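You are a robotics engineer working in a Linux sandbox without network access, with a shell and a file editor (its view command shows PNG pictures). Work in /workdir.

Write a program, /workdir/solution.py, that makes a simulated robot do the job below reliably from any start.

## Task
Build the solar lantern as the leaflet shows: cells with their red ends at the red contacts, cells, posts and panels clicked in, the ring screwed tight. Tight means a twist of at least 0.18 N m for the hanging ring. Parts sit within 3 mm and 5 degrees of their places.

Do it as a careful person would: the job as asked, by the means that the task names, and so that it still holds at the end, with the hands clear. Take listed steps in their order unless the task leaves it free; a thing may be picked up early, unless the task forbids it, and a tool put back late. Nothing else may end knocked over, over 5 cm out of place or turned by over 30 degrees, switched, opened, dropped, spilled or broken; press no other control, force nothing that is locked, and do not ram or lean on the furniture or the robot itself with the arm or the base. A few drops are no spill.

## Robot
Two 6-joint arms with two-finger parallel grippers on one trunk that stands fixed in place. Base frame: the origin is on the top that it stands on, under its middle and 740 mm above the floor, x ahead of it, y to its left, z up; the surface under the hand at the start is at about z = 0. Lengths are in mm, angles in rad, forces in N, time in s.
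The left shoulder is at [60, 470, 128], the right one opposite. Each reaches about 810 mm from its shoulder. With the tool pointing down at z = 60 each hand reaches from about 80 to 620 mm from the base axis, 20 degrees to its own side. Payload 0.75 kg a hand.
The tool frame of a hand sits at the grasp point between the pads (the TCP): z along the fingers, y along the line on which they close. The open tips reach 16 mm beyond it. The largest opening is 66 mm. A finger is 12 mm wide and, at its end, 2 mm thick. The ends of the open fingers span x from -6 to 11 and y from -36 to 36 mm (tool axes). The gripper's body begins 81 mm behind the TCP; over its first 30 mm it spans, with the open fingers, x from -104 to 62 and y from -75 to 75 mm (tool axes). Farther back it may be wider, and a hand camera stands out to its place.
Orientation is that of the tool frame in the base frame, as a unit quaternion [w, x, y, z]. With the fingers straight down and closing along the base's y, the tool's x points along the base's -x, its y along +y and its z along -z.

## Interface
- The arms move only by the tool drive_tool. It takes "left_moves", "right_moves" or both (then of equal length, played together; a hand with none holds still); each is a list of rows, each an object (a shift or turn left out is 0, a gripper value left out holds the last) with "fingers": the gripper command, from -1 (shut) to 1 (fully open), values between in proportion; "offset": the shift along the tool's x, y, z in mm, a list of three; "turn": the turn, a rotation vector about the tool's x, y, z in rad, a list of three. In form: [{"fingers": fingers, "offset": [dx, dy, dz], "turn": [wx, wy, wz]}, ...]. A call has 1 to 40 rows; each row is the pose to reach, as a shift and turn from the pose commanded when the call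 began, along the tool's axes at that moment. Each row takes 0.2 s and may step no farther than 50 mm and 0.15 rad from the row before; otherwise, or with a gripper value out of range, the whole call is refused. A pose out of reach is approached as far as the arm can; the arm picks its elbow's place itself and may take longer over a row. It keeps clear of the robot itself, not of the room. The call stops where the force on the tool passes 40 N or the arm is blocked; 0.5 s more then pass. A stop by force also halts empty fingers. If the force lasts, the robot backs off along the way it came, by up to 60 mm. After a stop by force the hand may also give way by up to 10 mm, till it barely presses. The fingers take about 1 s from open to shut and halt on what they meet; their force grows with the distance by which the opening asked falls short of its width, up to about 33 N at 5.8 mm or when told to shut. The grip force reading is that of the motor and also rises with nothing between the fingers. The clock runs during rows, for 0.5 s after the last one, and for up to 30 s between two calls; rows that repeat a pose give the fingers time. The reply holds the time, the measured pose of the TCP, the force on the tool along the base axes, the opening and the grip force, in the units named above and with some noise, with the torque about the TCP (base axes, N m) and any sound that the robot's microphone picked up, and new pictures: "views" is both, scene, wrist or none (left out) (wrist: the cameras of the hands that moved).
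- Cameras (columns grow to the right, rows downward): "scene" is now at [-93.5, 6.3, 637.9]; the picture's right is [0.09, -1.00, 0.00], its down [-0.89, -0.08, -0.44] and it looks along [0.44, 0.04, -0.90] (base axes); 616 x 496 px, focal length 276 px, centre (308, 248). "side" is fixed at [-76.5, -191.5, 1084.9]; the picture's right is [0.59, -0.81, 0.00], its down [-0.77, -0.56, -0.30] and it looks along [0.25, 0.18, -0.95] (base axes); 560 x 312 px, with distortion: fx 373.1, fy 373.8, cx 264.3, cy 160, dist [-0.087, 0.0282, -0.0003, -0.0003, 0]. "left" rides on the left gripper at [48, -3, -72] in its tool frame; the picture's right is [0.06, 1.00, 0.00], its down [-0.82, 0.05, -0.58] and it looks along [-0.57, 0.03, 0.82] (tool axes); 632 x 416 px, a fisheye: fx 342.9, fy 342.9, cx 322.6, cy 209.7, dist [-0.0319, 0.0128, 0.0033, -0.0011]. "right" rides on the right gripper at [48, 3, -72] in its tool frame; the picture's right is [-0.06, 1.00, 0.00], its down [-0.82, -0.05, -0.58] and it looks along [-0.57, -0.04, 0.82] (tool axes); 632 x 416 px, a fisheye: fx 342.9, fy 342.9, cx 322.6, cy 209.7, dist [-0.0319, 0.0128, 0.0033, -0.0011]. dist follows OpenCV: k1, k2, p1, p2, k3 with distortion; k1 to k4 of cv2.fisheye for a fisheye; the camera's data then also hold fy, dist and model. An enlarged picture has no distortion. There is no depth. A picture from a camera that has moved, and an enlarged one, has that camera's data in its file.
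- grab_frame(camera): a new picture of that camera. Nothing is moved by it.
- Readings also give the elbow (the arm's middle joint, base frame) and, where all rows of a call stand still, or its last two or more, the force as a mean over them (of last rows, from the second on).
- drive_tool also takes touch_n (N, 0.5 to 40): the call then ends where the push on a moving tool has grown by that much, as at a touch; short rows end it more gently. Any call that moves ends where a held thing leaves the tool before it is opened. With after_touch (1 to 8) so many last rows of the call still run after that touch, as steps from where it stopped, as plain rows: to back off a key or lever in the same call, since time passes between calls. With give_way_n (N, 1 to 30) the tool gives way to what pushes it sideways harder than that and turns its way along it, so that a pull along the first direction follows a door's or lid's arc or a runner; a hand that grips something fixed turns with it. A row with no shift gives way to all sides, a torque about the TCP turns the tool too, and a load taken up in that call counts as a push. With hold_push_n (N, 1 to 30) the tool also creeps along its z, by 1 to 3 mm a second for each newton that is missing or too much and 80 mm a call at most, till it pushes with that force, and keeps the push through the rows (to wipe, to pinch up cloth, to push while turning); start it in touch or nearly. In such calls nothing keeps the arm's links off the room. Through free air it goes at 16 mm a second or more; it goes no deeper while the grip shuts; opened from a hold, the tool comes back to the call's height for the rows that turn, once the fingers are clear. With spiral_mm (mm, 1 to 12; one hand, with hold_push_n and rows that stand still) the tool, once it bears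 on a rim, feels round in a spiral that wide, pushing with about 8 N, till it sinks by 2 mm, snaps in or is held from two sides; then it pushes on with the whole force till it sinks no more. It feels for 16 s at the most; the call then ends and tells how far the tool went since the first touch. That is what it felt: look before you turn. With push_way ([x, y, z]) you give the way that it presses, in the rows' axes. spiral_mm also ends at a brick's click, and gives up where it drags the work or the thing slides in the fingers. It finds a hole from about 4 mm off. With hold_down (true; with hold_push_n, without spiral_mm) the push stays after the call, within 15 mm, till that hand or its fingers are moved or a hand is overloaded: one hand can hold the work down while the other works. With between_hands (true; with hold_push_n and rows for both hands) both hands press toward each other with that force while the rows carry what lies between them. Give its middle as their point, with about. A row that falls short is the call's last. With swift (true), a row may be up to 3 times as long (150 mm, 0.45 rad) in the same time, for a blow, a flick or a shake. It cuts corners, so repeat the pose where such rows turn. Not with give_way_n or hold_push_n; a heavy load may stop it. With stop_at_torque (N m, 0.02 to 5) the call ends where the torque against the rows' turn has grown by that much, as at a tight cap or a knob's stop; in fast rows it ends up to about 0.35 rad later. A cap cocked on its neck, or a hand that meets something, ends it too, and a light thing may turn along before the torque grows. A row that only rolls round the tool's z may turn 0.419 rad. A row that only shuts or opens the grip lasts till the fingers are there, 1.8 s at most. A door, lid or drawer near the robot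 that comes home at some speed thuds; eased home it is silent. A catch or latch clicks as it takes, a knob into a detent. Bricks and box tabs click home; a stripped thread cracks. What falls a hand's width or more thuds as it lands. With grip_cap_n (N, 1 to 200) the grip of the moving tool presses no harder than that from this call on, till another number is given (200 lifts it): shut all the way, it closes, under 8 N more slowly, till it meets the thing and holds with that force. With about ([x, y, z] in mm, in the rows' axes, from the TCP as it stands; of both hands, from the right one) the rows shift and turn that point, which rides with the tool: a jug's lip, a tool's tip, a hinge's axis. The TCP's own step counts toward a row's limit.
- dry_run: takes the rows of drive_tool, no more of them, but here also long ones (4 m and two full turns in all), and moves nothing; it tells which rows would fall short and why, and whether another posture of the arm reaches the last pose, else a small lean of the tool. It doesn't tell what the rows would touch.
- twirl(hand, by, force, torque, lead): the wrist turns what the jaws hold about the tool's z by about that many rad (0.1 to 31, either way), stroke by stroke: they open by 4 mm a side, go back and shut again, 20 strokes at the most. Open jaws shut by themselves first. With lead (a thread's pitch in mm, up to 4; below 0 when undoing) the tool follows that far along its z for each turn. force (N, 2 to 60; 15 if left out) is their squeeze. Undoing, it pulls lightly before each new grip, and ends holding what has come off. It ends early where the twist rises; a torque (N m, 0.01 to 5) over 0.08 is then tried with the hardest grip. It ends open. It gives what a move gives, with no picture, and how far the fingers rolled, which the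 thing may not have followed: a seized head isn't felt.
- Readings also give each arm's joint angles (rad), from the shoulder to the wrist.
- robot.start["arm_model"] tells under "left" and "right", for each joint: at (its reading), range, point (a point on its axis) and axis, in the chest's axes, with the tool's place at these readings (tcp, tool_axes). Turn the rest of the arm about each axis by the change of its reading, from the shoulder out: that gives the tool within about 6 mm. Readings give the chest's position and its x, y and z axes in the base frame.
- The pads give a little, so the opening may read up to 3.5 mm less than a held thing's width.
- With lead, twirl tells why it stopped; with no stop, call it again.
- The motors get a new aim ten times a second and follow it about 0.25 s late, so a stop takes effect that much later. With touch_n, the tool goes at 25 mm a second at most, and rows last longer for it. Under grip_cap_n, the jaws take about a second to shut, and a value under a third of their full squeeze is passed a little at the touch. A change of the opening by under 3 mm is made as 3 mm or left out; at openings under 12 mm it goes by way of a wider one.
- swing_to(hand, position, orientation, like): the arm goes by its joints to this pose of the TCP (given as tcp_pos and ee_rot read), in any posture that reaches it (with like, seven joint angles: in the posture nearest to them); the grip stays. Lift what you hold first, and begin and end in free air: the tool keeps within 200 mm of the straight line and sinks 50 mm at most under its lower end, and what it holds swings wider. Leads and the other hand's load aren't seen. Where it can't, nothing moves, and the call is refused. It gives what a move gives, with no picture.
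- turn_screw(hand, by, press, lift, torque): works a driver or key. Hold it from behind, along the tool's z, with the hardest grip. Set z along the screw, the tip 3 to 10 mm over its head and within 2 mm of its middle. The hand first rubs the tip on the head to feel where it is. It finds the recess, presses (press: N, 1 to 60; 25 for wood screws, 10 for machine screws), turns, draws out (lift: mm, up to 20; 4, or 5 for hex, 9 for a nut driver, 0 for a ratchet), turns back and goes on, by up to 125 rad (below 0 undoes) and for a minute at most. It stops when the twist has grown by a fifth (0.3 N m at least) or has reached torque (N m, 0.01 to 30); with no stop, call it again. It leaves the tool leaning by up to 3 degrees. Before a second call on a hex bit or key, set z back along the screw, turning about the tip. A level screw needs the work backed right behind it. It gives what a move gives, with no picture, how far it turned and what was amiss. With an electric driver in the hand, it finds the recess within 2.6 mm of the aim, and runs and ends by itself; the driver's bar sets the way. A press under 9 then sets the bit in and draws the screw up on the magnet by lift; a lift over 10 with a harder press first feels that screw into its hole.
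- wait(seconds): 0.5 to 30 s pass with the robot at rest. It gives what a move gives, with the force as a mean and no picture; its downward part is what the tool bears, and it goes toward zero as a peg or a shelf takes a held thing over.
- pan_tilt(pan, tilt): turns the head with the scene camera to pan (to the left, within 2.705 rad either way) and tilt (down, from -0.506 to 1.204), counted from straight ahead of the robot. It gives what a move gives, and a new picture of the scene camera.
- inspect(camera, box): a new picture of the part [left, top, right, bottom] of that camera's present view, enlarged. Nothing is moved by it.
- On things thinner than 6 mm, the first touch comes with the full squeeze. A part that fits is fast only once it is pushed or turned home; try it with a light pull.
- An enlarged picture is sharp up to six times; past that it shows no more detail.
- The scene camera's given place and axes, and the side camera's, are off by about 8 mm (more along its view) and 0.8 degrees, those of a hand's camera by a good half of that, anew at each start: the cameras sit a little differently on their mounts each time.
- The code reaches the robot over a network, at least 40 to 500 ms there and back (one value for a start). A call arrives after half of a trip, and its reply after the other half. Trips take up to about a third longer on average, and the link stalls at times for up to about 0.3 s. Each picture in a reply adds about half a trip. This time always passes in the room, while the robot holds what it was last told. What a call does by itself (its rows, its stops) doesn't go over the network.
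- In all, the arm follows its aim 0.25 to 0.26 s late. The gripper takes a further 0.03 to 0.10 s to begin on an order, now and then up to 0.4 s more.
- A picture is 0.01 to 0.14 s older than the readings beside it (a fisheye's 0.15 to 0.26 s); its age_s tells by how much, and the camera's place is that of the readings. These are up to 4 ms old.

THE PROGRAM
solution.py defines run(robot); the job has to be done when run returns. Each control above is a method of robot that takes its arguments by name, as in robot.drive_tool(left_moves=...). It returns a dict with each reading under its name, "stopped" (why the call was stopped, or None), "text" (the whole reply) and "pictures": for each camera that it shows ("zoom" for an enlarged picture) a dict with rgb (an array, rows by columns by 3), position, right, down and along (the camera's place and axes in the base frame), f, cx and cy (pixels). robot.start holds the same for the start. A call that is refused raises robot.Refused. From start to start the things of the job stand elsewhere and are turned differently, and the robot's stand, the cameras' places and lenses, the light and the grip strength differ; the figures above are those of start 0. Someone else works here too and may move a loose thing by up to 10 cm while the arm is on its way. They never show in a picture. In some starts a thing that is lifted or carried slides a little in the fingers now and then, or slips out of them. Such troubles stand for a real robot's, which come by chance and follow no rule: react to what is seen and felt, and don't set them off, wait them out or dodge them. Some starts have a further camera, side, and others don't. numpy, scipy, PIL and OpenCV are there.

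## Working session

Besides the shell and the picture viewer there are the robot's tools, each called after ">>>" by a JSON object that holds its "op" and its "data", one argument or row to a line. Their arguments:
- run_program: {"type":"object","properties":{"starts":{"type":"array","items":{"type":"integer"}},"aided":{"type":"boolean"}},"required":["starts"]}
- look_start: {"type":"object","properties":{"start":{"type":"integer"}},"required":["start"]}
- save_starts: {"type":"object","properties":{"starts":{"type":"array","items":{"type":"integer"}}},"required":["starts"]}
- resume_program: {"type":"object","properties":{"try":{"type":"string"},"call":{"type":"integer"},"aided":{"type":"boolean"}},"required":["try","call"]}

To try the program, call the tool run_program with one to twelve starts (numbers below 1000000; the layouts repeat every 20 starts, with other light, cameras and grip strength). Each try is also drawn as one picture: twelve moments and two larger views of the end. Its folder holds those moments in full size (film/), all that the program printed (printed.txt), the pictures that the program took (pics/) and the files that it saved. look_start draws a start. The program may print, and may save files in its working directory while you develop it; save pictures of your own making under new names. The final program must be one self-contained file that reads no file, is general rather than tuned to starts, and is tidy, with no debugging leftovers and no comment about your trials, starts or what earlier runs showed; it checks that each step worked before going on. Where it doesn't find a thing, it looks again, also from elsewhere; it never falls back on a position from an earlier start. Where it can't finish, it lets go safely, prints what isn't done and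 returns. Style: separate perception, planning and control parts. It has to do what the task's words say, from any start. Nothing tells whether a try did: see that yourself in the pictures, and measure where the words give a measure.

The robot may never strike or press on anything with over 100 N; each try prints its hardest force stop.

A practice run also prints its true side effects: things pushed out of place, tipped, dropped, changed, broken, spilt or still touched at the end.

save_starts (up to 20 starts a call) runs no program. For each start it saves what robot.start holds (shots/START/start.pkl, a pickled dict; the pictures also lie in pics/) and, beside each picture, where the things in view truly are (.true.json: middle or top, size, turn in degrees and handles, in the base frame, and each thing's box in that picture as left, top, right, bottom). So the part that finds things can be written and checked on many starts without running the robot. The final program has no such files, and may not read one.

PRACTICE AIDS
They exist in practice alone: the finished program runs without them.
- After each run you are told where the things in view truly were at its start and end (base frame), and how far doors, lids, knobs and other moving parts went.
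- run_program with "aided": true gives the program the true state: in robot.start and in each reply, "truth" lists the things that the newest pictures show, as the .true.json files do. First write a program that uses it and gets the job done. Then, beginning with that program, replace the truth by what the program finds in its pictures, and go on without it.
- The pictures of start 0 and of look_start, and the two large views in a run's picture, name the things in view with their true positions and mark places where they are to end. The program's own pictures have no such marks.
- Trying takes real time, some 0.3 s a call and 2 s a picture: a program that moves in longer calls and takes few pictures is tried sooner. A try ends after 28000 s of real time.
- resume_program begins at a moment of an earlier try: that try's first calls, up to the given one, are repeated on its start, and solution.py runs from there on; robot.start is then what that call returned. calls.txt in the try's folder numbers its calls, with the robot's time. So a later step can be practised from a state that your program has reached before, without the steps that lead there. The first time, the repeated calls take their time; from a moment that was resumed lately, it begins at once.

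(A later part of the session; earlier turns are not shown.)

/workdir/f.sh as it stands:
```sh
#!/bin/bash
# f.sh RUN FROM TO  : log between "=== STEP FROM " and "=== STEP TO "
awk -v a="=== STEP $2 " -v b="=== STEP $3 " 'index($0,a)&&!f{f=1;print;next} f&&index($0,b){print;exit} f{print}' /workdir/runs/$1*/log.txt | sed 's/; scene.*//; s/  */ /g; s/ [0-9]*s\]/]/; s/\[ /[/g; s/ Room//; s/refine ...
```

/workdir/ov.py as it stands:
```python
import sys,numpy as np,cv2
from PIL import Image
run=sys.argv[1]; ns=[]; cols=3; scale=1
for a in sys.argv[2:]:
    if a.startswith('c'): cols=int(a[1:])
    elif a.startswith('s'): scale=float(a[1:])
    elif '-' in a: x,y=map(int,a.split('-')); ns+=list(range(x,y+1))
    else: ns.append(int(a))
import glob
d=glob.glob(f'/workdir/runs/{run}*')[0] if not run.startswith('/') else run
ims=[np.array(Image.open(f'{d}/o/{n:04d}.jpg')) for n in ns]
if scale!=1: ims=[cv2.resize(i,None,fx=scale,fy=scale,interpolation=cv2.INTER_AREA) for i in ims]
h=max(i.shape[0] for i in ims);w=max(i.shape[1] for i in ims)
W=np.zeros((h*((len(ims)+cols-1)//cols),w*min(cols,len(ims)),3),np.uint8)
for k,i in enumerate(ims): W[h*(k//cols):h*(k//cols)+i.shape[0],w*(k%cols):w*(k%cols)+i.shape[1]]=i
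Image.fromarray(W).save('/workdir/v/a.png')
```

View /workdir/runs/039_start44/film.png

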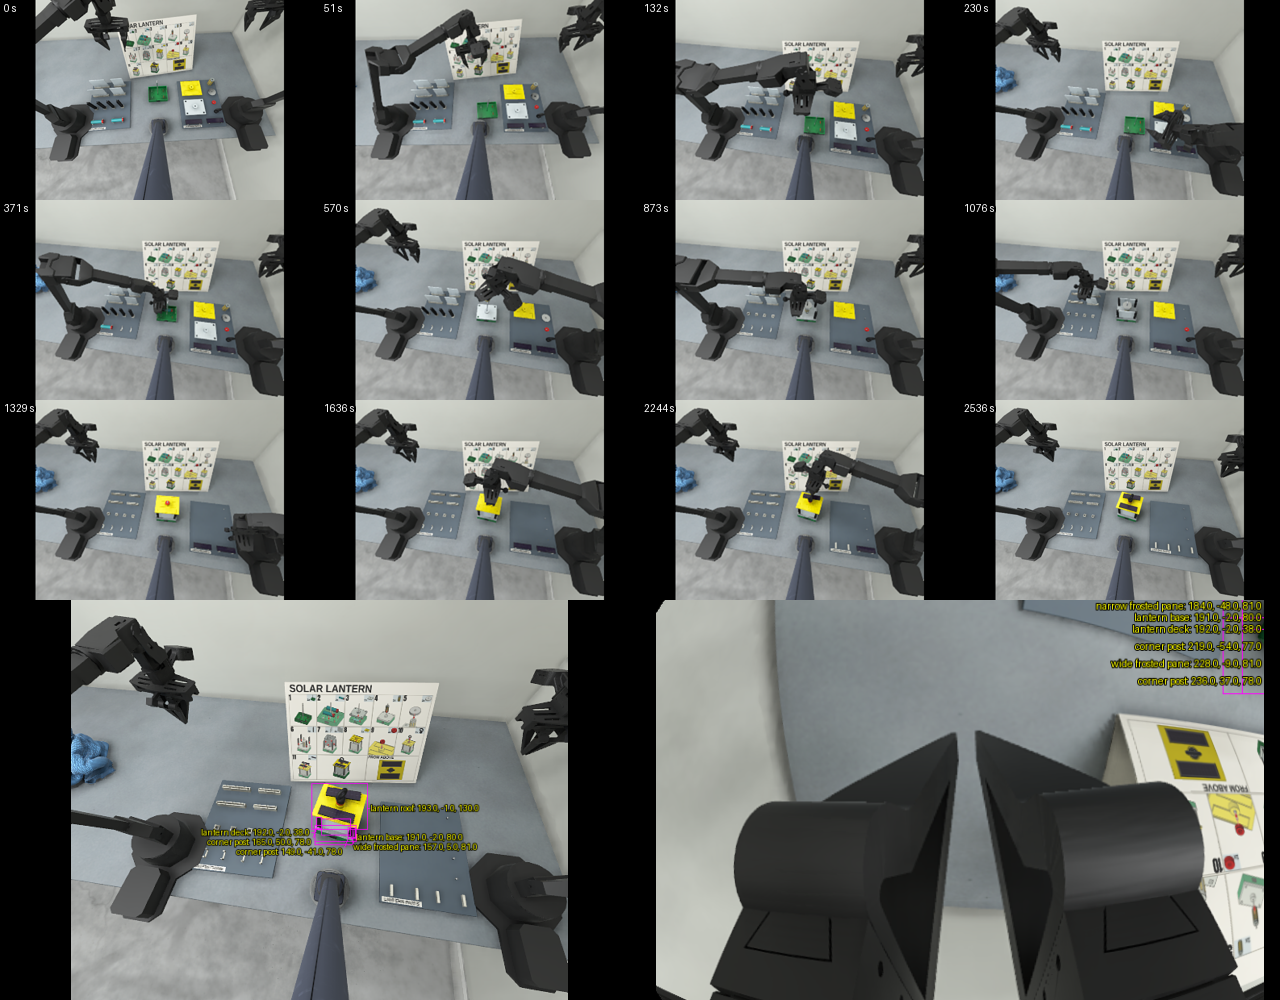

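```bash
cd /workdir; ./f.sh 039_start44 1 2 | tail -22 | grep -v "^\S* *> "; echo; ./f.sh 039_start44 15 15r2 | grep -v "confirm\|^\S* *> " | head -40
```

```text
[224] R [104, 105] base 0.63/1066, cell 0.93/290 ; base -1.3 -0.8 -0.3 |-0.1 0.1 0.1
[225] < slide (160.6,-14.0,51.5 y90.9 l157.4) miss [-0.43 0.77 -0.86][0.18 0.07 0.04] F[-3.8 15.3 -1.2] w16.7 load(1.3,-21.1,38.8 y0.0 l4.0)
[226] < dip (160.2,-12.1,40.1 y90.8 l156.1) 7 miss [0.08 -1.49 9.23]  F[0. 2.9 2.2] w16.7 load(1.5,-21.0,37.8 y0.0 l4.0)
[229] R [106, 107] base 0.64/1129, cell 0.95/52 ; base -0.2 -0.0 -0.3 |-0.0 0.2 0.0
[230] < dip (160.1,-11.9,40.0 y90.9 l156.0) 3.50 miss [-0.38 0.89 2.74]  F[-3.2 14.1 -1. ] w16.7 load(-1.0,-21.3,31.3 y-0.0 l4.1)
[231] < dip (160.1,-11.9,40.0 y90.9 l156.0) -4.50 miss [-0.16 1.07 -2.08]  F[-2.5 8.6 2.3] w16.7 load(-1.1,-21.1,26.5 y-0.0 l4.1)
[232] < dip (160.1,-11.9,40.0 y90.9 l156.0) -7 miss [-0.39 0.55 -3.21]  F[-2.4 10.4 3.2] w16.7 load(-0.6,-21.4,25.4 y-0.0 l4.2)
[232] < enter True 
[233] CALL drive_tool None ['heard: snap']
[233] < slide (160.1,-11.9,23.0 y90.9 l156.0) miss [-0.27 -0.12 3.51][-0.05 0.03 -0.07] F[1.5 -11.2 9.6] w16.7 load(0.1,-21.3,15.1 y-0.1 l4.0)
[236] R [108, 109] base 0.65/1061, cell 0.94/51 ; base -0.0 -0.2 -0.6 |-0.0 0.1 -0.1
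[237] < relax F[0.8 -0.3 -2.4] w16.7 load(0.1,-21.1,16.3 y0.1 l4.1)
[237] < lower True 
[237] < insert (0.0,-21.0,14.6 y-0.0 l4.0) 
[239] < slide (163.1,-28.0,64.2 y90.8 l156.1) miss [0.17 0.31 0.74][0.3 -0.05 0. ] F[-3.1 16.6 -0.6] w20.8
[240] clicks 2
[240] TRUE base (177.0,10.0,0.0 y-88.0 l0.0) lantern cell [0. -20.] z5.0 y0 t7; lantern cell [-0. 22.] z5.0 y0 t5
[240] === STEP 2 call 240 real 367 setbacks 0

[797] === STEP 15 call 797 real 1139 setbacks 0
[799] < travel (74.1,-319.0,102.7 y89.4 l165.0) miss [-0.99 0.57 0.31][-0.09 0.02 0.54] F[1.2 4.8 0.9] w47.2
[803] track ring [282, 283] 0.89/228 0.94/91 | 0.87/224 0.94/89 | 0.88/226 0.94/87 | 0.89/229 0.94/88 => -0.8 0.2 0.3 |0.4 -0.0 -0.4
[803] < locate 0.86 
[805] < slide (74.4,-326.3,78.8 y89.1 l165.0) miss [-0.64 0.32 -0.05][-0.28 -0.17 0.3 ] F[-1.2 1. 3.6] w19.4
[806] < slide (74.2,-331.4,59.5 y89.1 l165.0) miss [0.1 -1.42 -0.11][0.04 -0.04 -0.02] F[-1.1 0.4 2.9] w19.4
[807] < slide (74.2,-331.4,59.5 y89.1 l165.0) miss [-0.1 -1.74 -1.03][-0.34 0.05 -0.1 ] F[-0.6 -4.7 -2.3] w19.4
[808] < slide (74.2,-331.4,59.5 y89.1 l165.0) miss [-0.09 -0.58 0.37][-0.04 -0.07 -0.02] F[1.2 0.3 -4.7] w19.4
[810] < slide (74.1,-331.5,85.2 y89.3 l165.1) miss [0.41 -0.63 -0.26][-0.33 0.06 0.19] F[0. -0.1 -4. ] w6.8
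[813] track ring [284, 285] 0.87/193 0.98/55 | 0.85/188 0.96/57 | 0.85/185 0.99/56 | 0.87/190 0.97/55 => -0.1 -0.1 -0.4 |-0.1 -0.3 -0.9
[815] < travel (89.8,-81.5,61.2 y-95.4 l165.3) miss [-0.49 1.19 0.81][0.62 0.2 0.22] F[-0.9 0.6 2.7] w6.8 load(81.4,-95.2,10.1 y-6.6 l0.6)
[816] < slide (89.8,-81.5,54.2 y-95.4 l165.3) miss [1.15 0.45 0.33][0.23 -0.27 -0.23] F[0.6 1.2 3.2] w6.8 load(82.6,-93.1,2.6 y-7.1 l0.3)
[817] < slide (89.8,-81.5,48.2 y-95.4 l165.3) miss [1.06 1.03 3.61][0.47 -0.29 -0.16] F[0.8 -2.3 10.3] w6.8 load(81.8,-93.2,-0.1 y-7.0 l0.5)
[818] < relax F[0.1 0.2 -0.5] w6.8 load(81.6,-93.0,-0.0 y-7.0 l0.5)
[820] < slide (90.1,-90.7,90.6 y-95.4 l164.7) miss [1.36 0.65 0.76][0.46 -0.14 -0.41] F[1. 1. -5.8] w15.9
[821] ! fetch there is no way to take the ring to its seat
[821] ! install there is no way to take the ring to its seat
[821] === STEP 15r1 call 821
[822] < travel (340.0,-422.9,240.0 y-170.5 l180.0) miss [0.86 -0.55 1.8 ][0.19 -0.38 0.1 ] F[1.2 1.6 -2.9] w32.7
[823] track deck [286] 0.80/515 | 0.80/514 | 0.80/515 => -0.9 -1.0 -0.1 |0.0 0.0 -0.0
[826] found 0 of 0 [287, 288, 289] 
[826] === STEP 15 call 826 real 1174 setbacks 1
[827] < travel (90.4,-92.1,94.7 y-94.6 l165.0) miss [1.06 0.57 -0.19][0.08 -0.02 -0.18] F[0.9 -0.5 3.2] w32.7
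[831] track ring [290, 291] 0.97/253 0.95/93 => 0.4 0.1 0.0 |-0.4 -0.0 -0.9
[831] < locate 0.44 
[833] < slide (91.4,-86.1,70.6 y-95.7 l165.0) miss [1.53 0.71 0.65][0.26 -0.27 0.07] F[-0.7 0.7 3.6] w20.0
[834] < slide (91.8,-80.9,51.3 y-95.7 l165.0) miss [0.63 0.17 0.1 ][0.23 -0.06 -0.02] F[1. 1.3 3.7] w20.0
[836] < slide (92.4,-80.8,75.9 y-95.7 l164.8) miss [0.08 -0.39 0.5 ][-0.11 -0.03 -0.12] F[-0.3 0.5 -5.1] w6.8 load(83.4,-91.1,24.5 y-8.1 l0.4)
[839] track ring [292, 293] 0.92/224 0.96/69 | 0.93/227 0.93/67 | 0.92/221 0.92/67 | 0.92/226 0.94/70 => -0.1 0.3 -0.8 |-0.7 -0.3 -1.0
[840] < travel (90.1,-81.9,60.6 y-95.4 l165.0) miss [0.07 0.31 0.56][0.07 -0.04 0.31] F[0.3 0.3 3.7] w6.8 load(83.7,-93.4,10.0 y-6.5 l0.1)
[841] < slide (90.1,-81.9,53.6 y-95.4 l165.0) miss [-0.42 -0.88 -0.97][-0.16 0.09 0.28] F[-1.2 0.6 2.7] w6.8 load(85.1,-94.0,1.5 y-6.5 l0.3)
[842] < slide (90.1,-81.9,47.6 y-95.4 l165.0) miss [-0.24 1.75 3.28][0.7 0.05 0.02] F[0.2 -1.1 10.7] w6.5 load(81.7,-93.7,-0.2 y-6.8 l0.6)
[843] < relax F[-0.6 1.7 0.1] w6.5 load(80.5,-93.2,0.2 y-6.8 l0.9)
[845] < slide (88.9,-89.2,89.8 y-95.3 l163.7) miss [-0.73 0.87 0.05][0.02 -0.08 0.04] F[1.7 0.2 -5.6] w16.5
[846] ! fetch there is no way to take the ring to its seat
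[846] ! install there is no way to take the ring to its seat
[846] === STEP 15r2 call 846
```

```bash
cd /workdir; ./f.sh 039_start44 16 16r3 | grep -v "confirm\|^\S* *> " | head -70
```

```text
[1051] === STEP 16 call 1051 real 1743 setbacks 0
[1052] < travel (16.6,-232.5,78.4 y-94.6 l170.0) miss [-1.37 -0.19 0.03][0.09 0.15 0.34] F[-2.2 -0.3 3.3] w32.9
[1056] track solar panel [322, 323] 0.99/283 0.91/212 => -1.3 1.5 0.8 |-0.1 -0.2 4.3
[1056] < locate 2.13 
[1058] < slide (21.2,-227.0,54.7 y-90.4 l170.2) miss [0.92 0.4 0.26][-0.15 -0.17 -0.25] F[-0.9 0.7 2.6] w37.8
[1059] < slide (21.1,-223.6,35.0 y-90.4 l170.2) miss [0.71 0.47 0.19][0.07 -0.29 0.24] F[-1.2 0.8 4.2] w37.8
[1061] < slide (21.0,-223.5,59.5 y-90.0 l170.3) miss [1.34 0.99 1.01][-0.06 -0.37 0.12] F[1.4 -1.5 -4.7] w24.8
[1064] track solar panel [324, 325] 1.00/301 0.89/144 => -1.0 0.0 -0.7 |-0.4 -0.0 0.6
[1064] < fetch right 
[1065] CALL drive_tool stopped in row 32 (right hand): the force on the tool passed its limit at 42 N (the readings are from after the stop); the commanded pose is now the measured one ['sto
[1065] ! travel the arm was stopped in row 32 (right hand): the force on the tool passed its limit at 42 N (the readings are from after the stop); the commanded pose is now the measured one
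[1065] ! insert the arm was stopped in row 32 (right hand): the force on the tool passed its limit at 42 N (the readings are from after the stop); the commanded pose is now the measured one
[1065] ! install the arm was stopped in row 32 (right hand): the force on the tool passed its limit at 42 N (the readings are from after the stop); the commanded pose is now the measured one
[1065] === STEP 16r1 call 1065
[1066] track deck [326] 0.74/469 | 0.73/475 | 0.40/259 => 12.1 10.2 0.0 |0.1 -0.6 -14.1
[1066] === STEP 16 call 1066 real 1769 setbacks 1
[1067] CALL swing_to None ['stops so far: 1, the hardest at 42 N']
[1068] CALL drive_tool None ['stops so far: 1, the hardest at 42 N']
[1068] < slide (213.6,-22.8,218.8 y-86.6 l164.9) miss [0.44 0.24 3.69][0.16 -0.14 0.16] F[-2.3 -6.2 -2.4] w24.8 load(-18.2,18.4,207.9 y14.4 l5.7)
[1069] CALL drive_tool None ['stops so far: 1, the hardest at 42 N']
[1069] < travel (215.1,-41.3,158.6 y-101.1 l170.4) miss [1.12 -1.28 1.08][0.24 -0.08 -0.04] F[4.5 8.1 0.3] w24.8 load(1.0,32.4,142.0 y-0.0 l0.3)
[1070] CALL wait None ['stops so far: 1, the hardest at 42 N']
[1072] track solar panel [327, 328] 0.84/285 0.97/119 | 0.93/285 0.97/118 | 0.92/288 0.98/117 | 0.55/172 0.41/40 WIDE => 1.3 -0.2 -0.6 |-2.1 -13.2 -0.1
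[1073] CALL wait None ['stops so far: 1, the hardest at 42 N']
[1075] R [329, 330] roof 0.82/495, solar panel 0.96/329 ; base 1.4 2.2 -0.9 |-0.0 -0.2 -0.4
[1076] CALL drive_tool None ['stops so far: 1, the hardest at 42 N']
[1076] < slide (216.9,-41.1,157.4 y-101.9 l176.4) miss [0.49 -0.53 3.61][0.2 0.03 0.22] F[-2.8 -11.6 0.2] w24.8 load(0.6,31.4,145.5 y0.2 l1.5)
[1077] CALL drive_tool None ['stops so far: 1, the hardest at 42 N']
[1077] < slide (216.9,-41.1,157.4 y-101.9 l176.4) miss [0.31 -1.52 3.27][-0.16 0. 0.26] F[-0.3 -4.4 6.3] w24.8 load(1.7,31.5,145.0 y0.3 l1.1)
[1078] CALL drive_tool None ['stops so far: 1, the hardest at 42 N']
[1078] < slide (216.9,-41.1,157.4 y-101.9 l176.4) miss [0. -1.13 2.73][-0.09 0.08 -0.37] F[0.7 -1.5 8.6] w24.8 load(1.4,31.4,144.5 y-0.4 l1.2)
[1079] CALL drive_tool None ['stops so far: 1, the hardest at 42 N']
[1079] < dip (217.1,-40.5,147.1 y-101.9 l175.7) 7 miss [-0.56 -2.04 9.11]  F[-3.4 -11.4 3.4] w24.8 load(2.2,30.9,139.9 y0.4 l0.4)
[1080] CALL wait None ['stops so far: 1, the hardest at 42 N']
[1082] R [331, 332] roof 0.34/220, solar panel 0.91/60 ; base -0.9 0.1 -0.7 |0.1 -0.1 0.6
[1082] R [333, 334] roof 0.70/456, solar panel 0.91/56 ; base -2.1 0.0 -1.4 |-0.0 -0.6 0.3
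[1083] CALL drive_tool None ['stops so far: 1, the hardest at 42 N']
[1083] < slide (217.7,-38.0,157.2 y-101.6 l176.1) miss [0.05 -1.05 -0.19][-0.21 0.09 0.04] F[-2.4 -10.9 -1.3] w24.8 load(1.4,31.2,141.6 y0.0 l1.1)
[1084] CALL drive_tool None ['stops so far: 1, the hardest at 42 N']
[1084] < dip (217.9,-37.4,146.7 y-101.6 l175.4) 7 miss [0.15 -1. 10.61]  F[-2.6 -8. 4.7] w24.8 load(1.1,31.3,141.4 y-0.2 l1.1)
[1085] CALL wait None ['stops so far: 1, the hardest at 42 N']
[1087] R [335, 336] roof 0.31/205, solar panel 0.90/60 ; base -1.0 0.4 -0.5 |0.0 -0.2 0.7
[1087] R [337, 338] roof 0.71/495, solar panel 0.92/57 ; base -2.3 0.2 -0.9 |-0.1 -0.8 0.3
[1088] CALL drive_tool None ['stops so far: 1, the hardest at 42 N']
[1088] < slide (218.9,-35.0,157.8 y-101.3 l176.0) miss [-0.43 0.47 -0.17][0.03 0.17 0.22] F[-3.2 -9.9 -2. ] w24.8 load(0.0,30.3,141.7 y0.2 l1.3)
[1089] CALL drive_tool None ['stops so far: 1, the hardest at 42 N']
[1089] < dip (219.1,-34.5,147.3 y-101.3 l175.2) 7 miss [-0.08 1.06 11.09]  F[-0.9 -1.8 6.7] w24.8 load(-0.8,30.7,141.9 y0.1 l1.5)
[1090] CALL wait None ['stops so far: 1, the hardest at 42 N']
[1092] R [339, 340] roof 0.31/203, solar panel 0.86/61 ; base -1.5 0.5 0.2 |-0.1 -0.2 1.0
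[1092] R [341, 342] roof 0.66/457, solar panel 0.92/58 ; base -3.2 0.3 -0.6 |-0.2 -1.0 0.4
[1093] CALL drive_tool None ['stops so far: 1, the hardest at 42 N']
[1093] < dip (220.6,-30.8,147.6 y-100.9 l175.1) 3.50 miss [-1.02 -1.44 6.82]  F[-3.4 -9.5 4.5] w24.8 load(1.8,30.2,137.6 y0.0 l1.4)
[1094] CALL drive_tool None ['stops so far: 1, the hardest at 42 N']
[1094] < dip (220.6,-30.8,147.6 y-100.9 l175.1) -4.50 miss [-0.84 -0.48 6.95]  F[-6. -14.9 12.1] w24.8 load(0.8,30.2,137.7 y0.1 l1.3)
[1094] < enter True 
[1095] CALL drive_tool None ['stops so far: 1, the hardest at 42 N']
[1095] < slide (220.6,-30.8,142.6 y-100.9 l175.1) miss [-0.47 0.15 11.47][1.11 -0.26 0.34] F[-4.9 -13.4 11.4] w24.8 load(-0.2,30.3,137.8 y0.3 l1.1)
[1096] CALL wait None ['stops so far: 1, the hardest at 42 N']
[1098] R [343, 344] roof 0.29/197, solar panel 0.82/58 ; base -1.3 0.5 0.3 |-0.1 -0.2 1.2
[1098] R [345, 346] roof 0.57/410, solar panel 0.92/56 ; base -4.5 0.5 -0.4 |-0.2 -0.8 0.6
[1099] CALL drive_tool None ['stops so far: 1, the hardest at 42 N']
[1099] < relax F[-2.8 -7.8 -3.2] w24.8 load(4.0,30.3,137.8 y-0.2 l0.8)
[1099] < lower False 
[1100] CALL drive_tool None ['stops so far: 1, the hardest at 42 N']
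[1100] < slide (222.0,-26.6,142.8 y-100.2 l175.3) miss [-0.37 -0.53 12.12][0.85 -0.26 0.49] F[-5.1 -15.3 11.9] w24.8 load(0.5,30.5,138.3 y0.5 l0.9)
[1101] CALL wait None ['stops so far: 1, the hardest at 42 N']
[1103] R [347, 348] roof 0.37/250, solar panel 0.83/58 ; base -2.1 -0.1 0.9 |-0.3 -0.3 1.1
[1103] R [349, 350] roof 0.45/302, solar panel 0.88/56 ; base -4.0 -0.1 0.9 |-0.2 -0.4 1.1
[1103] ! lower the lantern is not where it was seen
[1103] ! insert the lantern is not where it was seen
```

```bash
cd /workdir; for s in 40 43 44 48 49 50 51 52; do echo "== $s: $(awk '/> screw/{f=1} f&&/< roll/{n++; l=$0} /> let_go/&&f{print n, l; exit}' runs/039_start$s/log.txt | sed 's/  */ /g')"; awk '/> screw/{f=1} f&&/TRUE base/{print; exit}' runs/039_start$s/log.txt | sed 's/  */ /g' | cut -c1-150;  grep "TRUE base.*seal" runs/039_start$s/log.txt | head -1 | sed 's/  */ /g' | cut -c1-100; done; awk '/> screw/{f=1} f&&/< roll|CALL/{print} /> let_go/&&f{exit}' runs/039_start44/log.txt | sed 's/  */ /g; s/ [0-9]*s\]/]/' | awk 'NR%4==1||NR>42' | cut -c1-130
```

```text
== 40: 63 [929 1593s] < roll 0.25 0.46 F[ 1.7 3.6 17.8] w7.4 load(-18.4,1.3,161.9 y-166.2 l1.6)
[938 1606s] TRUE base (192.0,31.0,0.0 y-83.0 l0.0) 
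[754 1249s] TRUE base (199.0,15.0,0.0 y-71.0 l0.0) red seal [1. 2.] z142.0 y124 t0
== 43: 62 [886 1340s] < roll 0.80 0.62 F[-0.4 0.1 17.9] w3.9 load(-0.8,2.8,148.0 y87.2 l0.6)
[890 1346s] TRUE base (220.0,28.0,0.0 y-99.0 l0.0) 
[694 992s] TRUE base (208.0,28.0,0.0 y-92.0 l0.0) red seal [-0. 1.] z142.0 y-176 t0
== 44: 62 [1047 1770s] < roll 0.70 0.56 F[-0.8 -3.2 23.2] w4.1 load(17.7,14.9,149.7 y-134.6 l8.9)
[1051 1776s] TRUE base (189.0,-5.0,0.0 y-102.0 l0.0) 
[797 1302s] TRUE base (177.0,11.0,0.0 y-88.0 l0.0) red seal [0. 1.] z142.0 y153 t0
== 48: 63 [974 1632s] < roll 0.10 0.46 F[-0.9 2.6 25.9] w7.1 load(5.4,-1.0,164.7 y110.6 l3.7)
[978 1638s] TRUE base (201.0,21.0,0.0 y-109.0 l0.0) 
[758 1191s] TRUE base (203.0,26.0,0.0 y-107.0 l0.0) red seal [-0. 1.] z142.0 y-175 t0
== 49: 62 [962 1617s] < roll 0.75 0.42 F[ 0.3 -1.5 14.6] w4.0 load(-4.3,-3.3,150.5 y-140.1 l2.2)
[966 1623s] TRUE base (183.0,8.0,0.0 y-86.0 l0.0) 
[788 1286s] TRUE base (187.0,4.0,0.0 y-78.0 l0.0) red seal [-1. 1.] z142.0 y-148 t0
== 50: 62 [912 1447s] < roll 0.40 0.45 F[-2.4 3.3 12.1] w4.6 load(-8.7,-8.2,149.4 y59.7 l2.6)
[916 1453s] TRUE base (200.0,31.0,0.0 y-63.0 l0.0) 
[734 1116s] TRUE base (211.0,28.0,0.0 y-53.0 l0.0) red seal [-0. 1.] z142.0 y-178 t0
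== 51: 62 [918 1595s] < roll 0.16 0.43 F[-1.5 3.1 11.9] w7.8 load(-2.0,7.9,160.9 y81.7 l5.0)
[922 1601s] TRUE base (202.0,37.0,0.0 y-112.0 l0.0) 
[712 1204s] TRUE base (202.0,29.0,0.0 y-101.0 l0.0) red seal [-0. 1.] z142.0 y-175 t0
== 52: 62 [915 1530s] < roll 0.80 0.45 F[-2.1 4.9 13. ] w7.6 load(0.7,0.5,162.8 y95.3 l6.0)
[919 1536s] TRUE base (208.0,23.0,0.0 y-109.0 l0.0) 
[735 1179s] TRUE base (207.0,25.0,0.0 y-105.0 l0.0) red seal [-1. 1.] z142.0 y-119 t0
[930] < roll 0.80 0.17 F[-1.4 -1.2 6.4] w3.8 load(-0.6,-1.9,154.2 y99.8 l4.6)
[934] < roll 0.80 0.19 F[1.7 1.8 7.6] w3.8 load(0.0,8.8,154.9 y-85.1 l12.0)
[941] < roll -3.14 -0.09 F[ 0. 0.5 -0.2] w50.0 load(-1.4,3.7,154.4 y-1.9 l11.7)
[947] < roll 0.75 0.12 F[ 1.3 -1.2 2.6] w6.5 load(2.5,5.5,152.1 y177.2 l3.8)
[956] < roll 0.80 0.13 F[ 2.4 1.2 10.9] w4.1 load(7.0,10.5,152.0 y-141.2 l7.3)
[965] < roll 0.80 0.20 F[ 1.7 5.1 10.6] w6.2 load(3.8,7.8,152.1 y-94.5 l10.1)
[974] < roll 0.80 0.08 F[-0.6 -1. 5.7] w4.1 load(4.7,11.1,152.5 y-48.9 l11.0)
[981] < roll -3.14 -0.08 F[-0.2 0.8 -0.6] w50.2 load(7.0,10.8,151.9 y-2.9 l9.6)
[987] < roll 0.74 0.13 F[0.7 5.3 6.2] w6.5 load(9.0,8.8,150.7 y177.0 l5.0)
[996] < roll 0.80 0.18 F[-0.2 -2.6 5.4] w4.3 load(10.9,11.8,151.8 y-140.6 l8.2)
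[1005] < roll 0.80 0.19 F[0.1 2.2 6.7] w4.3 load(9.5,11.8,152.0 y-94.9 l9.3)
[1007] < roll 0.75 0.14 F[-1.5 -6.4 4. ] w4.3 load(13.1,10.4,151.0 y175.8 l5.7)
[1011] < roll -3.14 -0.02 F[-1.7 -6.1 -2.6] w50.0 load(11.5,10.9,151.7 y-4.1 l7.7)
[1014] < roll 0.80 0.12 F[-0.5 -4.7 4.7] w3.8 load(10.2,13.1,151.6 y-49.6 l9.1)
[1015] < roll 0.80 0.15 F[-0.4 -4.3 5.4] w3.8 load(11.7,13.6,151.4 y-95.9 l9.0)
[1016] < roll 0.80 0.10 F[-0.7 -1. 6. ] w4.1 load(13.4,13.2,151.0 y-142.0 l7.9)
[1017] < roll 0.73 0.11 F[ 0.3 -0.2 8.8] w3.8 load(14.4,11.6,150.5 y176.1 l6.2)
[1021] < roll -3.14 -0.06 F[0.7 4.6 1.5] w50.5 load(10.7,12.8,151.3 y-4.0 l7.8)
[1024] < roll 0.80 0.14 F[-0.3 -0.7 7.6] w4.1 load(11.2,13.4,151.4 y-49.4 l8.6)
[1025] < roll 0.80 0.14 F[ 0.1 -1.5 4.8] w4.1 load(12.6,14.0,151.2 y-95.6 l8.9)
[1026] < roll 0.80 0.11 F[ 1.9 6.9 11.9] w4.1 load(14.0,13.0,150.7 y-141.6 l7.9)
[1027] < roll 0.74 0.17 F[ 2.4 5.1 10.7] w4.1 load(14.9,11.6,150.2 y176.1 l6.3)
[1031] < roll -3.14 -0.07 F[-0.1 0. -0.2] w49.7 load(12.6,12.2,150.8 y-4.0 l7.2)
[1034] < roll 0.80 0.13 F[ 1.1 3.9 10.2] w5.1 load(12.8,13.0,151.1 y-49.4 l8.4)
[1035] < roll 0.80 0.12 F[-1.7 -4.1 2.8] w4.6 load(13.6,13.3,151.1 y-95.1 l8.9)
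[1036] < roll 0.80 0.13 F[-0.8 -4.9 3.8] w4.6 load(15.8,12.7,151.1 y-141.4 l8.2)
[1037] < roll 0.74 0.09 F[-0.3 -3.4 3.6] w4.6 load(16.1,11.6,150.2 y176.1 l6.6)
[1041] < roll -3.14 -0.09 F[0. 1.7 0.5] w49.7 load(13.3,13.1,150.7 y-4.1 l6.8)
[1044] < roll 0.80 0.22 F[-0.8 -1.7 7. ] w4.1 load(14.2,15.2,150.7 y-49.2 l8.3)
[1046] < roll 0.80 0.27 F[-1.4 -6.5 22.7] w3.8 load(16.1,15.6,150.0 y-94.7 l9.0)
[1047] < roll 0.70 0.56 F[-0.8 -3.2 23.2] w4.1 load(17.7,14.9,149.7 y-134.6 l8.9)
```

```bash
cd /workdir; ./f.sh 039_start49 16 16r4 | grep -v "^\S* *> \|! [gtfi][a-z]* the solar" | head -60; grep "TRUE" runs/039_start49/log.txt | tail -1 | cut -c1-900
```

```text
[966] === STEP 16 call 966 real 1558 setbacks 0
[967] < travel (15.4,-238.6,78.7 y-89.7 l170.0) miss [-0.81 -0.11 0.34][0.38 0.01 0.18] F[-0.4 6.5 0. ] w33.0
[971] track solar panel [288, 289] 1.00/291 0.96/235 => -1.1 0.7 -0.2 |-0.2 -0.4 -0.1
[971] < locate 1.34 
[973] < slide (16.2,-232.9,54.2 y-89.8 l170.4) miss [-0.7 -0.96 -0.22][0.05 0.06 -0.13] F[-1.2 1.1 3.3] w37.8
[974] < slide (16.2,-229.6,34.5 y-89.8 l170.4) miss [1.67 0.39 0.57][0.19 -0.38 0.26] F[0.7 1.2 3. ] w37.8
[975] < slide (16.2,-229.6,34.5 y-89.8 l170.4) miss [0.94 -0.01 -0.59][-0.12 -0.13 -0.25] F[3.3 -3.1 0.8] w37.8
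[977] < slide (16.3,-229.0,58.7 y-90.1 l170.3) miss [0.35 -1.4 -0. ][-0.14 -0.05 -0.21] F[0.9 -0.2 -4.7] w25.0
[980] track solar panel [290, 291] 0.93/296 0.88/164 | 0.90/291 0.72/132 | 0.67/218 0.99/174 | 0.93/295 0.88/163 => -0.1 -0.1 -0.2 |-0.1 0.1 -0.7
[980] < fetch right 
[981] CALL drive_tool stopped in row 7 (right hand): the held thing left the tool; the commanded pose is now the measured one ['stopped in row 7 (right hand): the held thing left the tool; t
[981] === STEP 16r1 call 981
[983] < travel (340.0,-422.9,240.0 y-170.5 l180.0) miss [0.82 1.58 -0.2 ][0.15 0.02 0.76] F[-6. -0.3 -3.5] w0.0
[984] track deck [292] 0.76/512 | 0.76/511 | 0.76/512 => -3.5 -3.3 -0.2 |0.1 0.1 -8.4
[987] confirm solar panel 0.34
[987] confirm solar panel 0.88
[987] found 1 of 1 [293, 294, 295] solar panel(-29.3,-240.6,16.0 y-90.2 l0.2)
[987] === STEP 16 call 987 real 1583 setbacks 1
[989] < travel (-29.2,-191.8,76.9 y89.7 l160.2) miss [-0.55 0.1 -1.39][0.01 0.26 -0.01] F[0.3 2. 2.2] w0.0
[993] track solar panel [296, 297] 0.45/138 0.90/47 | 1.00/369 0.93/27 | 0.48/146 0.93/27 | 0.51/157 0.00/0 => 2.0 -0.7 -0.4 |-0.1 0.2 -1.5
[993] ! locate the solar panel is not where it was seen
[993] === STEP 16r2 call 993
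[995] < travel (340.0,-422.9,240.0 y-170.5 l180.0) miss [1.02 0.59 -0.02][0.01 -0.04 -0.15] F[-0.4 0. -5. ] w65.9
[996] track deck [298] 0.76/512 | 0.77/512 | 0.76/511 => -0.4 -0.2 -0.1 |0.0 0.1 0.0
[999] confirm solar panel 0.88
[999] found 1 of 1 [299, 300, 301] solar panel(-29.3,-240.7,16.0 y-90.2 l0.2)
[999] === STEP 16 call 999 real 1603 setbacks 2
[1001] < travel (-29.2,-191.9,76.9 y89.7 l160.2) miss [0.33 0.22 -0.08][-0.16 0.12 -0.08] F[0.7 -0.9 3.2] w65.9
[1005] track solar panel [302, 303] 0.44/135 0.77/48 | 1.00/366 0.73/30 | 0.58/230 0.81/30 | 0.51/156 0.12/6 => 2.2 -0.7 -0.3 |-0.1 0.1 -1.4
[1005] ! locate the solar panel is not where it was seen
[1005] === STEP 16r3 call 1005
[1007] < travel (340.0,-422.9,240.0 y-170.5 l180.0) miss [0.32 0.4 0.18][0.06 -0.08 -0.08] F[0.9 0.2 -1.5] w65.9
[1008] track deck [304] 0.76/509 | 0.76/509 | 0.76/510 => -0.1 0.0 -0.1 |0.0 0.0 0.0
[1011] confirm solar panel 0.88
[1011] found 1 of 1 [305, 306, 307] solar panel(-29.3,-240.6,16.0 y-90.2 l0.2)
[1011] === STEP 16 call 1011 real 1622 setbacks 3
[1013] < travel (-29.2,-191.9,76.9 y89.7 l160.2) miss [0.03 0.4 0.98][0.18 0.18 -0.17] F[0. 1.5 2.4] w65.9
[1017] track solar panel [308, 309] 0.45/136 0.80/47 | 1.00/363 0.75/27 | 0.58/231 0.93/28 | 0.41/126 0.72/44 => 2.2 -0.7 -0.4 |-0.1 0.2 -1.4
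[1017] ! locate the solar panel is not where it was seen
[1017] === STEP 16r4 call 1017
[1068 1866s] TRUE base (183.0,8.0,0.0 y-86.0 l0.0) lantern base [0. 0.] z0.0 y0 t0; lantern deck [0. 1.] z24.0 y-1 t0; led column [0. 1.] z52.0 y179 t0; mirror cone [0. 0.] z108.0 y-116 t0; wide frosted pane [ 1. 37.] z40.0 y-1 t0; narrow frosted pane [46. -0.] z40.0 y89 t0; wide frosted pane [ -0. -35.] z40.0 y0 t0; narrow frosted pane [-46.   0.] z40.0 y90 t0; lantern roof [0. 1.] z119.0 y0 t0; red seal [1. 1.] z142.0 y-148 t0; lantern cell [  1. -20.] z6.0 y0 t1; lantern cell [ 1. 22.] z5.0 y0 t7; corner post [-47. -35.] z31.0 y-1 t0; corner post [-46.  37.] z31.0 y0 t0; corner post [ 46. -36.] z31.0 y-1 t0; corner post [47. 36.] z31.0 y-1 t0
```

```bash
cd /workdir; python3 ov.py 039_start49 290 291 293 296 297 302 c3 s0.7; ls runs/039_start49/k | tail -12
```

```text
0996_track_deck.pkl
1005_track_panel.pkl
1008_track_deck.pkl
1017_track_panel.pkl
1020_track_deck.pkl
1029_track_panel.pkl
1032_track_deck.pkl
1041_track_panel.pkl
1044_track_deck.pkl
1053_track_panel.pkl
1056_track_deck.pkl
1065_track_panel.pkl
```

View /workdir/v/a.png

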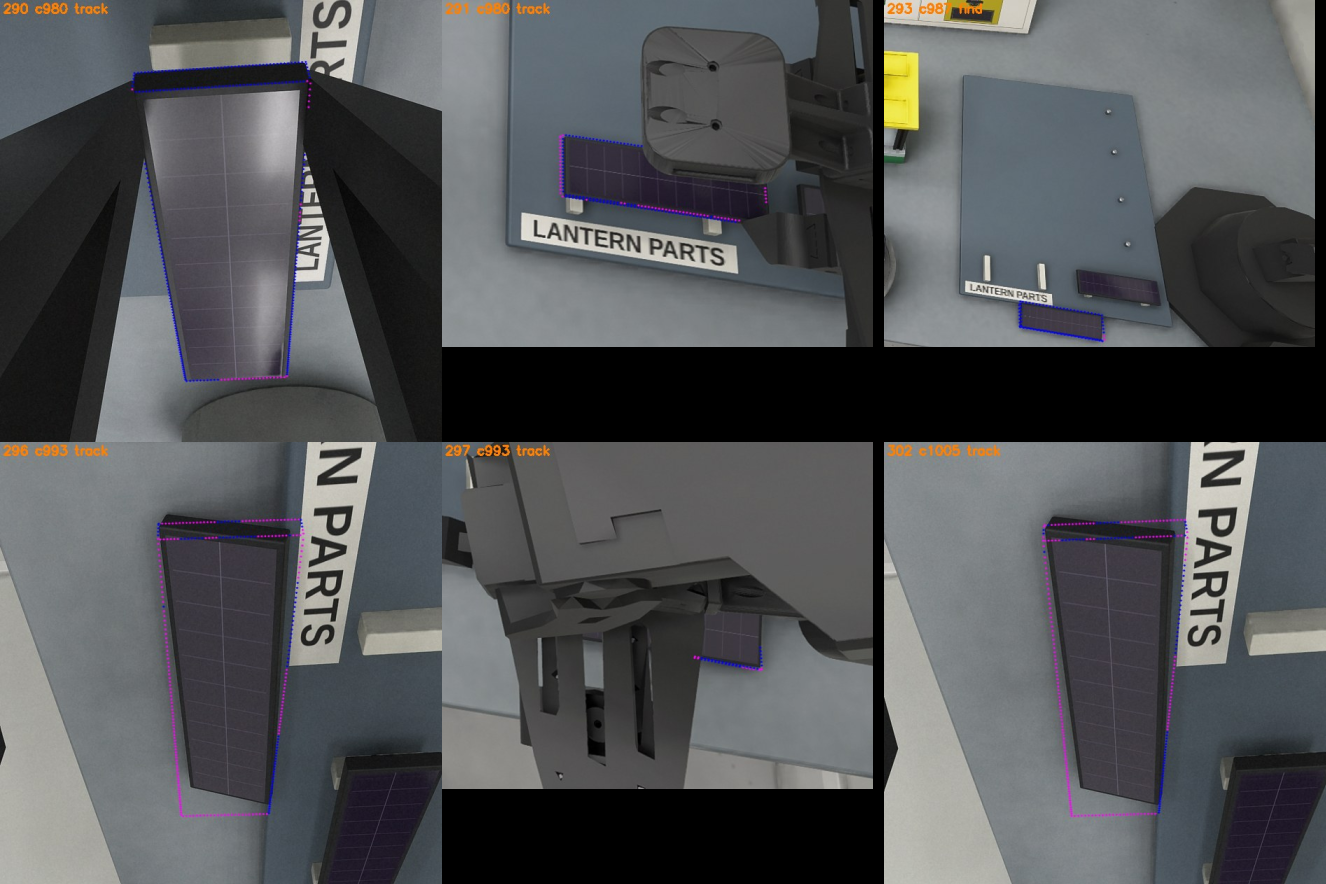

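```bash
cd /workdir; cat src/d_find.py | sed -n '1,175p'
```

```text
# ---------------------------------------------------------------- perception: cameras and their calibration

TABLE_GREY = np.array([135.0, 140.0, 142.0])


def camera_pose(picture):
    return Pose(picture["position"], from_axes(picture["right"], picture["down"], picture["along"]))


class Camera:
    """One of the robot's cameras, with its colours balanced on the bare table."""

    def __init__(self, link, name, body):
        self.link, self.name, self.body = link, name, body
        self.whole = View(link.robot.start["pictures"][name], body)
        self.gain = np.ones(3)

    def balance(self, around, others):
        view = self.view()
        points = np.array(around) * [1, 1, 0] + np.vstack([circle(r, 0) for r in (80, 95, 110)])
        pixels = view.project(points)
        bare = view.inside(pixels, 3) & (cast(others, self.body.pose.p, view.rays(pixels))[3] < 0)
        if bare.sum() > 10:
            self.gain = self.gain * TABLE_GREY / np.median(view.colours(pixels[bare])[:, 0], axis=0)

    def view(self, points=None, margin=12):
        """A new picture, enlarged to the given points if that shows them better."""
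        box = None
        if points is not None:
            size = np.array([self.whole.width, self.whole.height])
            pixels = np.clip(self.whole.project(points), 0, size)
            middle, half = (pixels.min(0) + pixels.max(0)) / 2, np.maximum(np.ptp(pixels, axis=0) / 2 + margin, 40)
            box = np.r_[np.maximum(middle - half, 0), np.minimum(middle + half, size)].astype(int)
        if box is None or max(box[2:] - box[:2]) > 440:
            picture = self.link.call("grab_frame", camera=self.name)["pictures"][self.name]
        else:
            picture = self.link.call("inspect", camera=self.name, box=box.tolist())["pictures"]["zoom"]
        return View(dict(picture, rgb=picture["rgb"] * self.gain), self.body)


def corners_of(bodies):
    return np.vstack([body.pose(body.shape.vertices) for body in bodies])


@dataclass
class Sighting:
    """A landmark's pose in a camera's frame; hand is None for the scene camera."""
    hand: object
    q: np.ndarray
    landmark: Body
    seen: Pose
    whitening: np.ndarray


class Calibration:
    """Finds the joints' offsets and the cameras' mounts from sightings of things that lie flat."""

    def __init__(self, hands, scene):
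        self.hands, self.scene = hands, scene
        self.given = [hand.mount for hand in hands] + [scene.local]
        self.values = np.zeros(30)
        self.apply(self.values)
        self.sightings, self.tips = [], []

    def add(self, hand, view, landmark, others):
        """Fit a landmark that is closely placed already, and keep what the view says of it."""
        fit = Fit({landmark: spread(30, 30, 4, 4)}, others)
        before = fit.state()
        fit.refine([(view, [landmark])], 0.8)
        covariance = fit.covariance + np.diag(spread(0.25, 0.35, 0.2, 0.08) ** 2)
        self.sightings.append(Sighting(hand, hand and hand.q, landmark, view.camera.pose.inv() @ landmark.pose,
                                       np.linalg.cholesky(np.linalg.inv(covariance)).T))
        fit.restore(before)

    def add_fingers(self, hand):
        """Keep where the hand's camera, as it is mounted now, sees the fingertips."""
        tips = FINGERTIP + [[0, s * WIDEST / 2, 0] for s in SIDES]
        self.tips.append((hand, tips, hand.camera.local.inv()(tips)))

    def apply(self, values):
        for hand, given, own in zip(self.hands, self.given, values[:24].reshape(2, 12)):
            hand.offsets, hand.camera.local = own[:6], given.nudged(own[6:])
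            hand.update(hand.q, hand.width)
        self.scene.local = self.given[2].nudged(values[24:30])

    def solve(self):
        """Returns each sighting's miss, in standard deviations."""
        landmarks = list({s.landmark: None for s in self.sightings})
        starts = [flat(*part.pose.p[:2], part.kind.rest, part.pose.yaw) for part in landmarks]
        arm = np.r_[np.full(6, 0.04), spread(4, 5, 0.5, 0.5)]
        scale = np.r_[arm, arm, spread(8, 14, 0.9, 0.9), np.tile([60, 60, 0.3], len(starts))]

        def misses(scaled):
            values = scaled * scale
            self.apply(values)
            for landmark, start, (x, y, yaw) in zip(landmarks, starts, values[30:].reshape(-1, 3)):
                landmark.place(start.nudged([x, y, 0, 0, 0, yaw]))
            rows = []
            for s in self.sightings:
                eye = s.hand.pose_at(s.q) @ s.hand.camera.local if s.hand else self.scene.pose
                rows.append(s.whitening @ s.landmark.pose.twist_to(eye @ s.seen))
            rows += [(hand.camera.local(seen) - tips).ravel() / 0.3 for hand, tips, seen in self.tips]
            return np.concatenate(rows + [scaled])

        result = least_squares(misses, np.r_[self.values, np.zeros(3 * len(starts))] / scale,
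                               loss="soft_l1", f_scale=2.0, max_nfev=20, ftol=1e-3)
        rest = misses(result.x)
        self.values = (result.x * scale)[:30]
        return np.linalg.norm(rest[:6 * len(self.sightings)].reshape(-1, 6), axis=1) / np.sqrt(6)


# ---------------------------------------------------------------- perception: finding things


class Part(Body):
    def __init__(self, kind, pose):
        super().__init__(kind.shape, pose)
        self.kind = kind


def likeness(tones, wanted):
    """From 0 to 1, how like the wanted tones these are."""
    chroma = 0.13 + 0.3 * np.linalg.norm(wanted[..., 1:], axis=-1)
    miss = tones - wanted
    brightness = np.where(miss[..., 0] < 0, 0.42, 0.3)     # shadows darken
    return np.exp(-0.5 * ((miss[..., 0] / brightness) ** 2 + (miss[..., 1:] ** 2).sum(-1) / chroma ** 2))


def filling(view, body, others):
    """How well the colours inside a body's outline match its paints."""
    pixels = view.project(body.pose(body.shape.vertices))
    low, high = np.maximum(pixels.min(0), 0), np.minimum(pixels.max(0), [view.width - 1, view.height - 1])
    if (high - low).min() < 3:
        return 0.0
    grid = np.stack(np.meshgrid(*np.linspace(low, high, 36).T), -1).reshape(-1, 2)
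    eye, rays = view.camera.pose.p, view.rays(grid)
    depth, wanted, spreads, met = cast([body] + [b for b in others if b is not body], eye, rays)
    shown = (met == 0) & (eye[2] + depth * rays[:, 2] > body.shape.rack)
    if shown.sum() < 10:
        return 0.0
    seen, wanted = tone(view.colours(grid[shown])[:, 0]), wanted[shown]
    even = np.abs(seen[:, 0] - wanted[:, 0] - np.median(seen[:, 0] - wanted[:, 0])) < 0.15 * spreads[shown]
    return float(likeness(seen, wanted).mean() * (0.4 + 0.6 * even.mean()))


def in_workspace(points):
    return (points[..., 0] > -60) & (points[..., 0] < 620) & (np.abs(points[..., 1]) < 480)


def yaw_variants(body, angles):
    """Twists that turn a body about the vertical."""
    return [(body, np.r_[0, 0, 0, body.pose.R[2] * np.radians(a)]) for a in angles if a]


def redness(view, part, pose):
    """How red the picture is where the part's red pieces would be."""
    pieces = [solid.vertices.mean(0) for solid in part.shape.solids if solid.paint in ("red", "rust")]
    return tone(view.colours(view.project(pose(pieces)))[:, 0])[:, 1].mean()


def sweep(view, kind, rest, others):
    """Slide a kind's outline, turned every way, over each patch of a view that has its colour and no known body.

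    Returns (score, pose) of the likeliest places."""
    middle = rest(kind.shape.centre * [1, 1, 0] + [0, 0, np.median(kind.shape.skin[:, 2])])
    grid = np.stack(np.meshgrid(np.arange(0, view.width, 4), np.arange(0, view.height, 4)), -1).reshape(-1, 2)
    colour = likeness(tone(view.colours(grid)[:, 0]), tone(0.85 * np.array(PAINTS[kind.key][:3])))
    grid = grid[(colour > 0.3) & in_workspace(view.on_level(grid, middle[2]))]
    grid = grid[cast(others, view.camera.pose.p, view.rays(grid))[3] < 0]
    patches, counts = np.unique(grid // (4 * SLIDE), axis=0, return_counts=True)
    period = np.clip(kind.period if rest.lean < 1 else 180, 1, 180)
    step = np.clip(900 / np.ptp(rest(kind.shape.vertices), axis=0)[:2].max(), 6, 23)
    found = []
```

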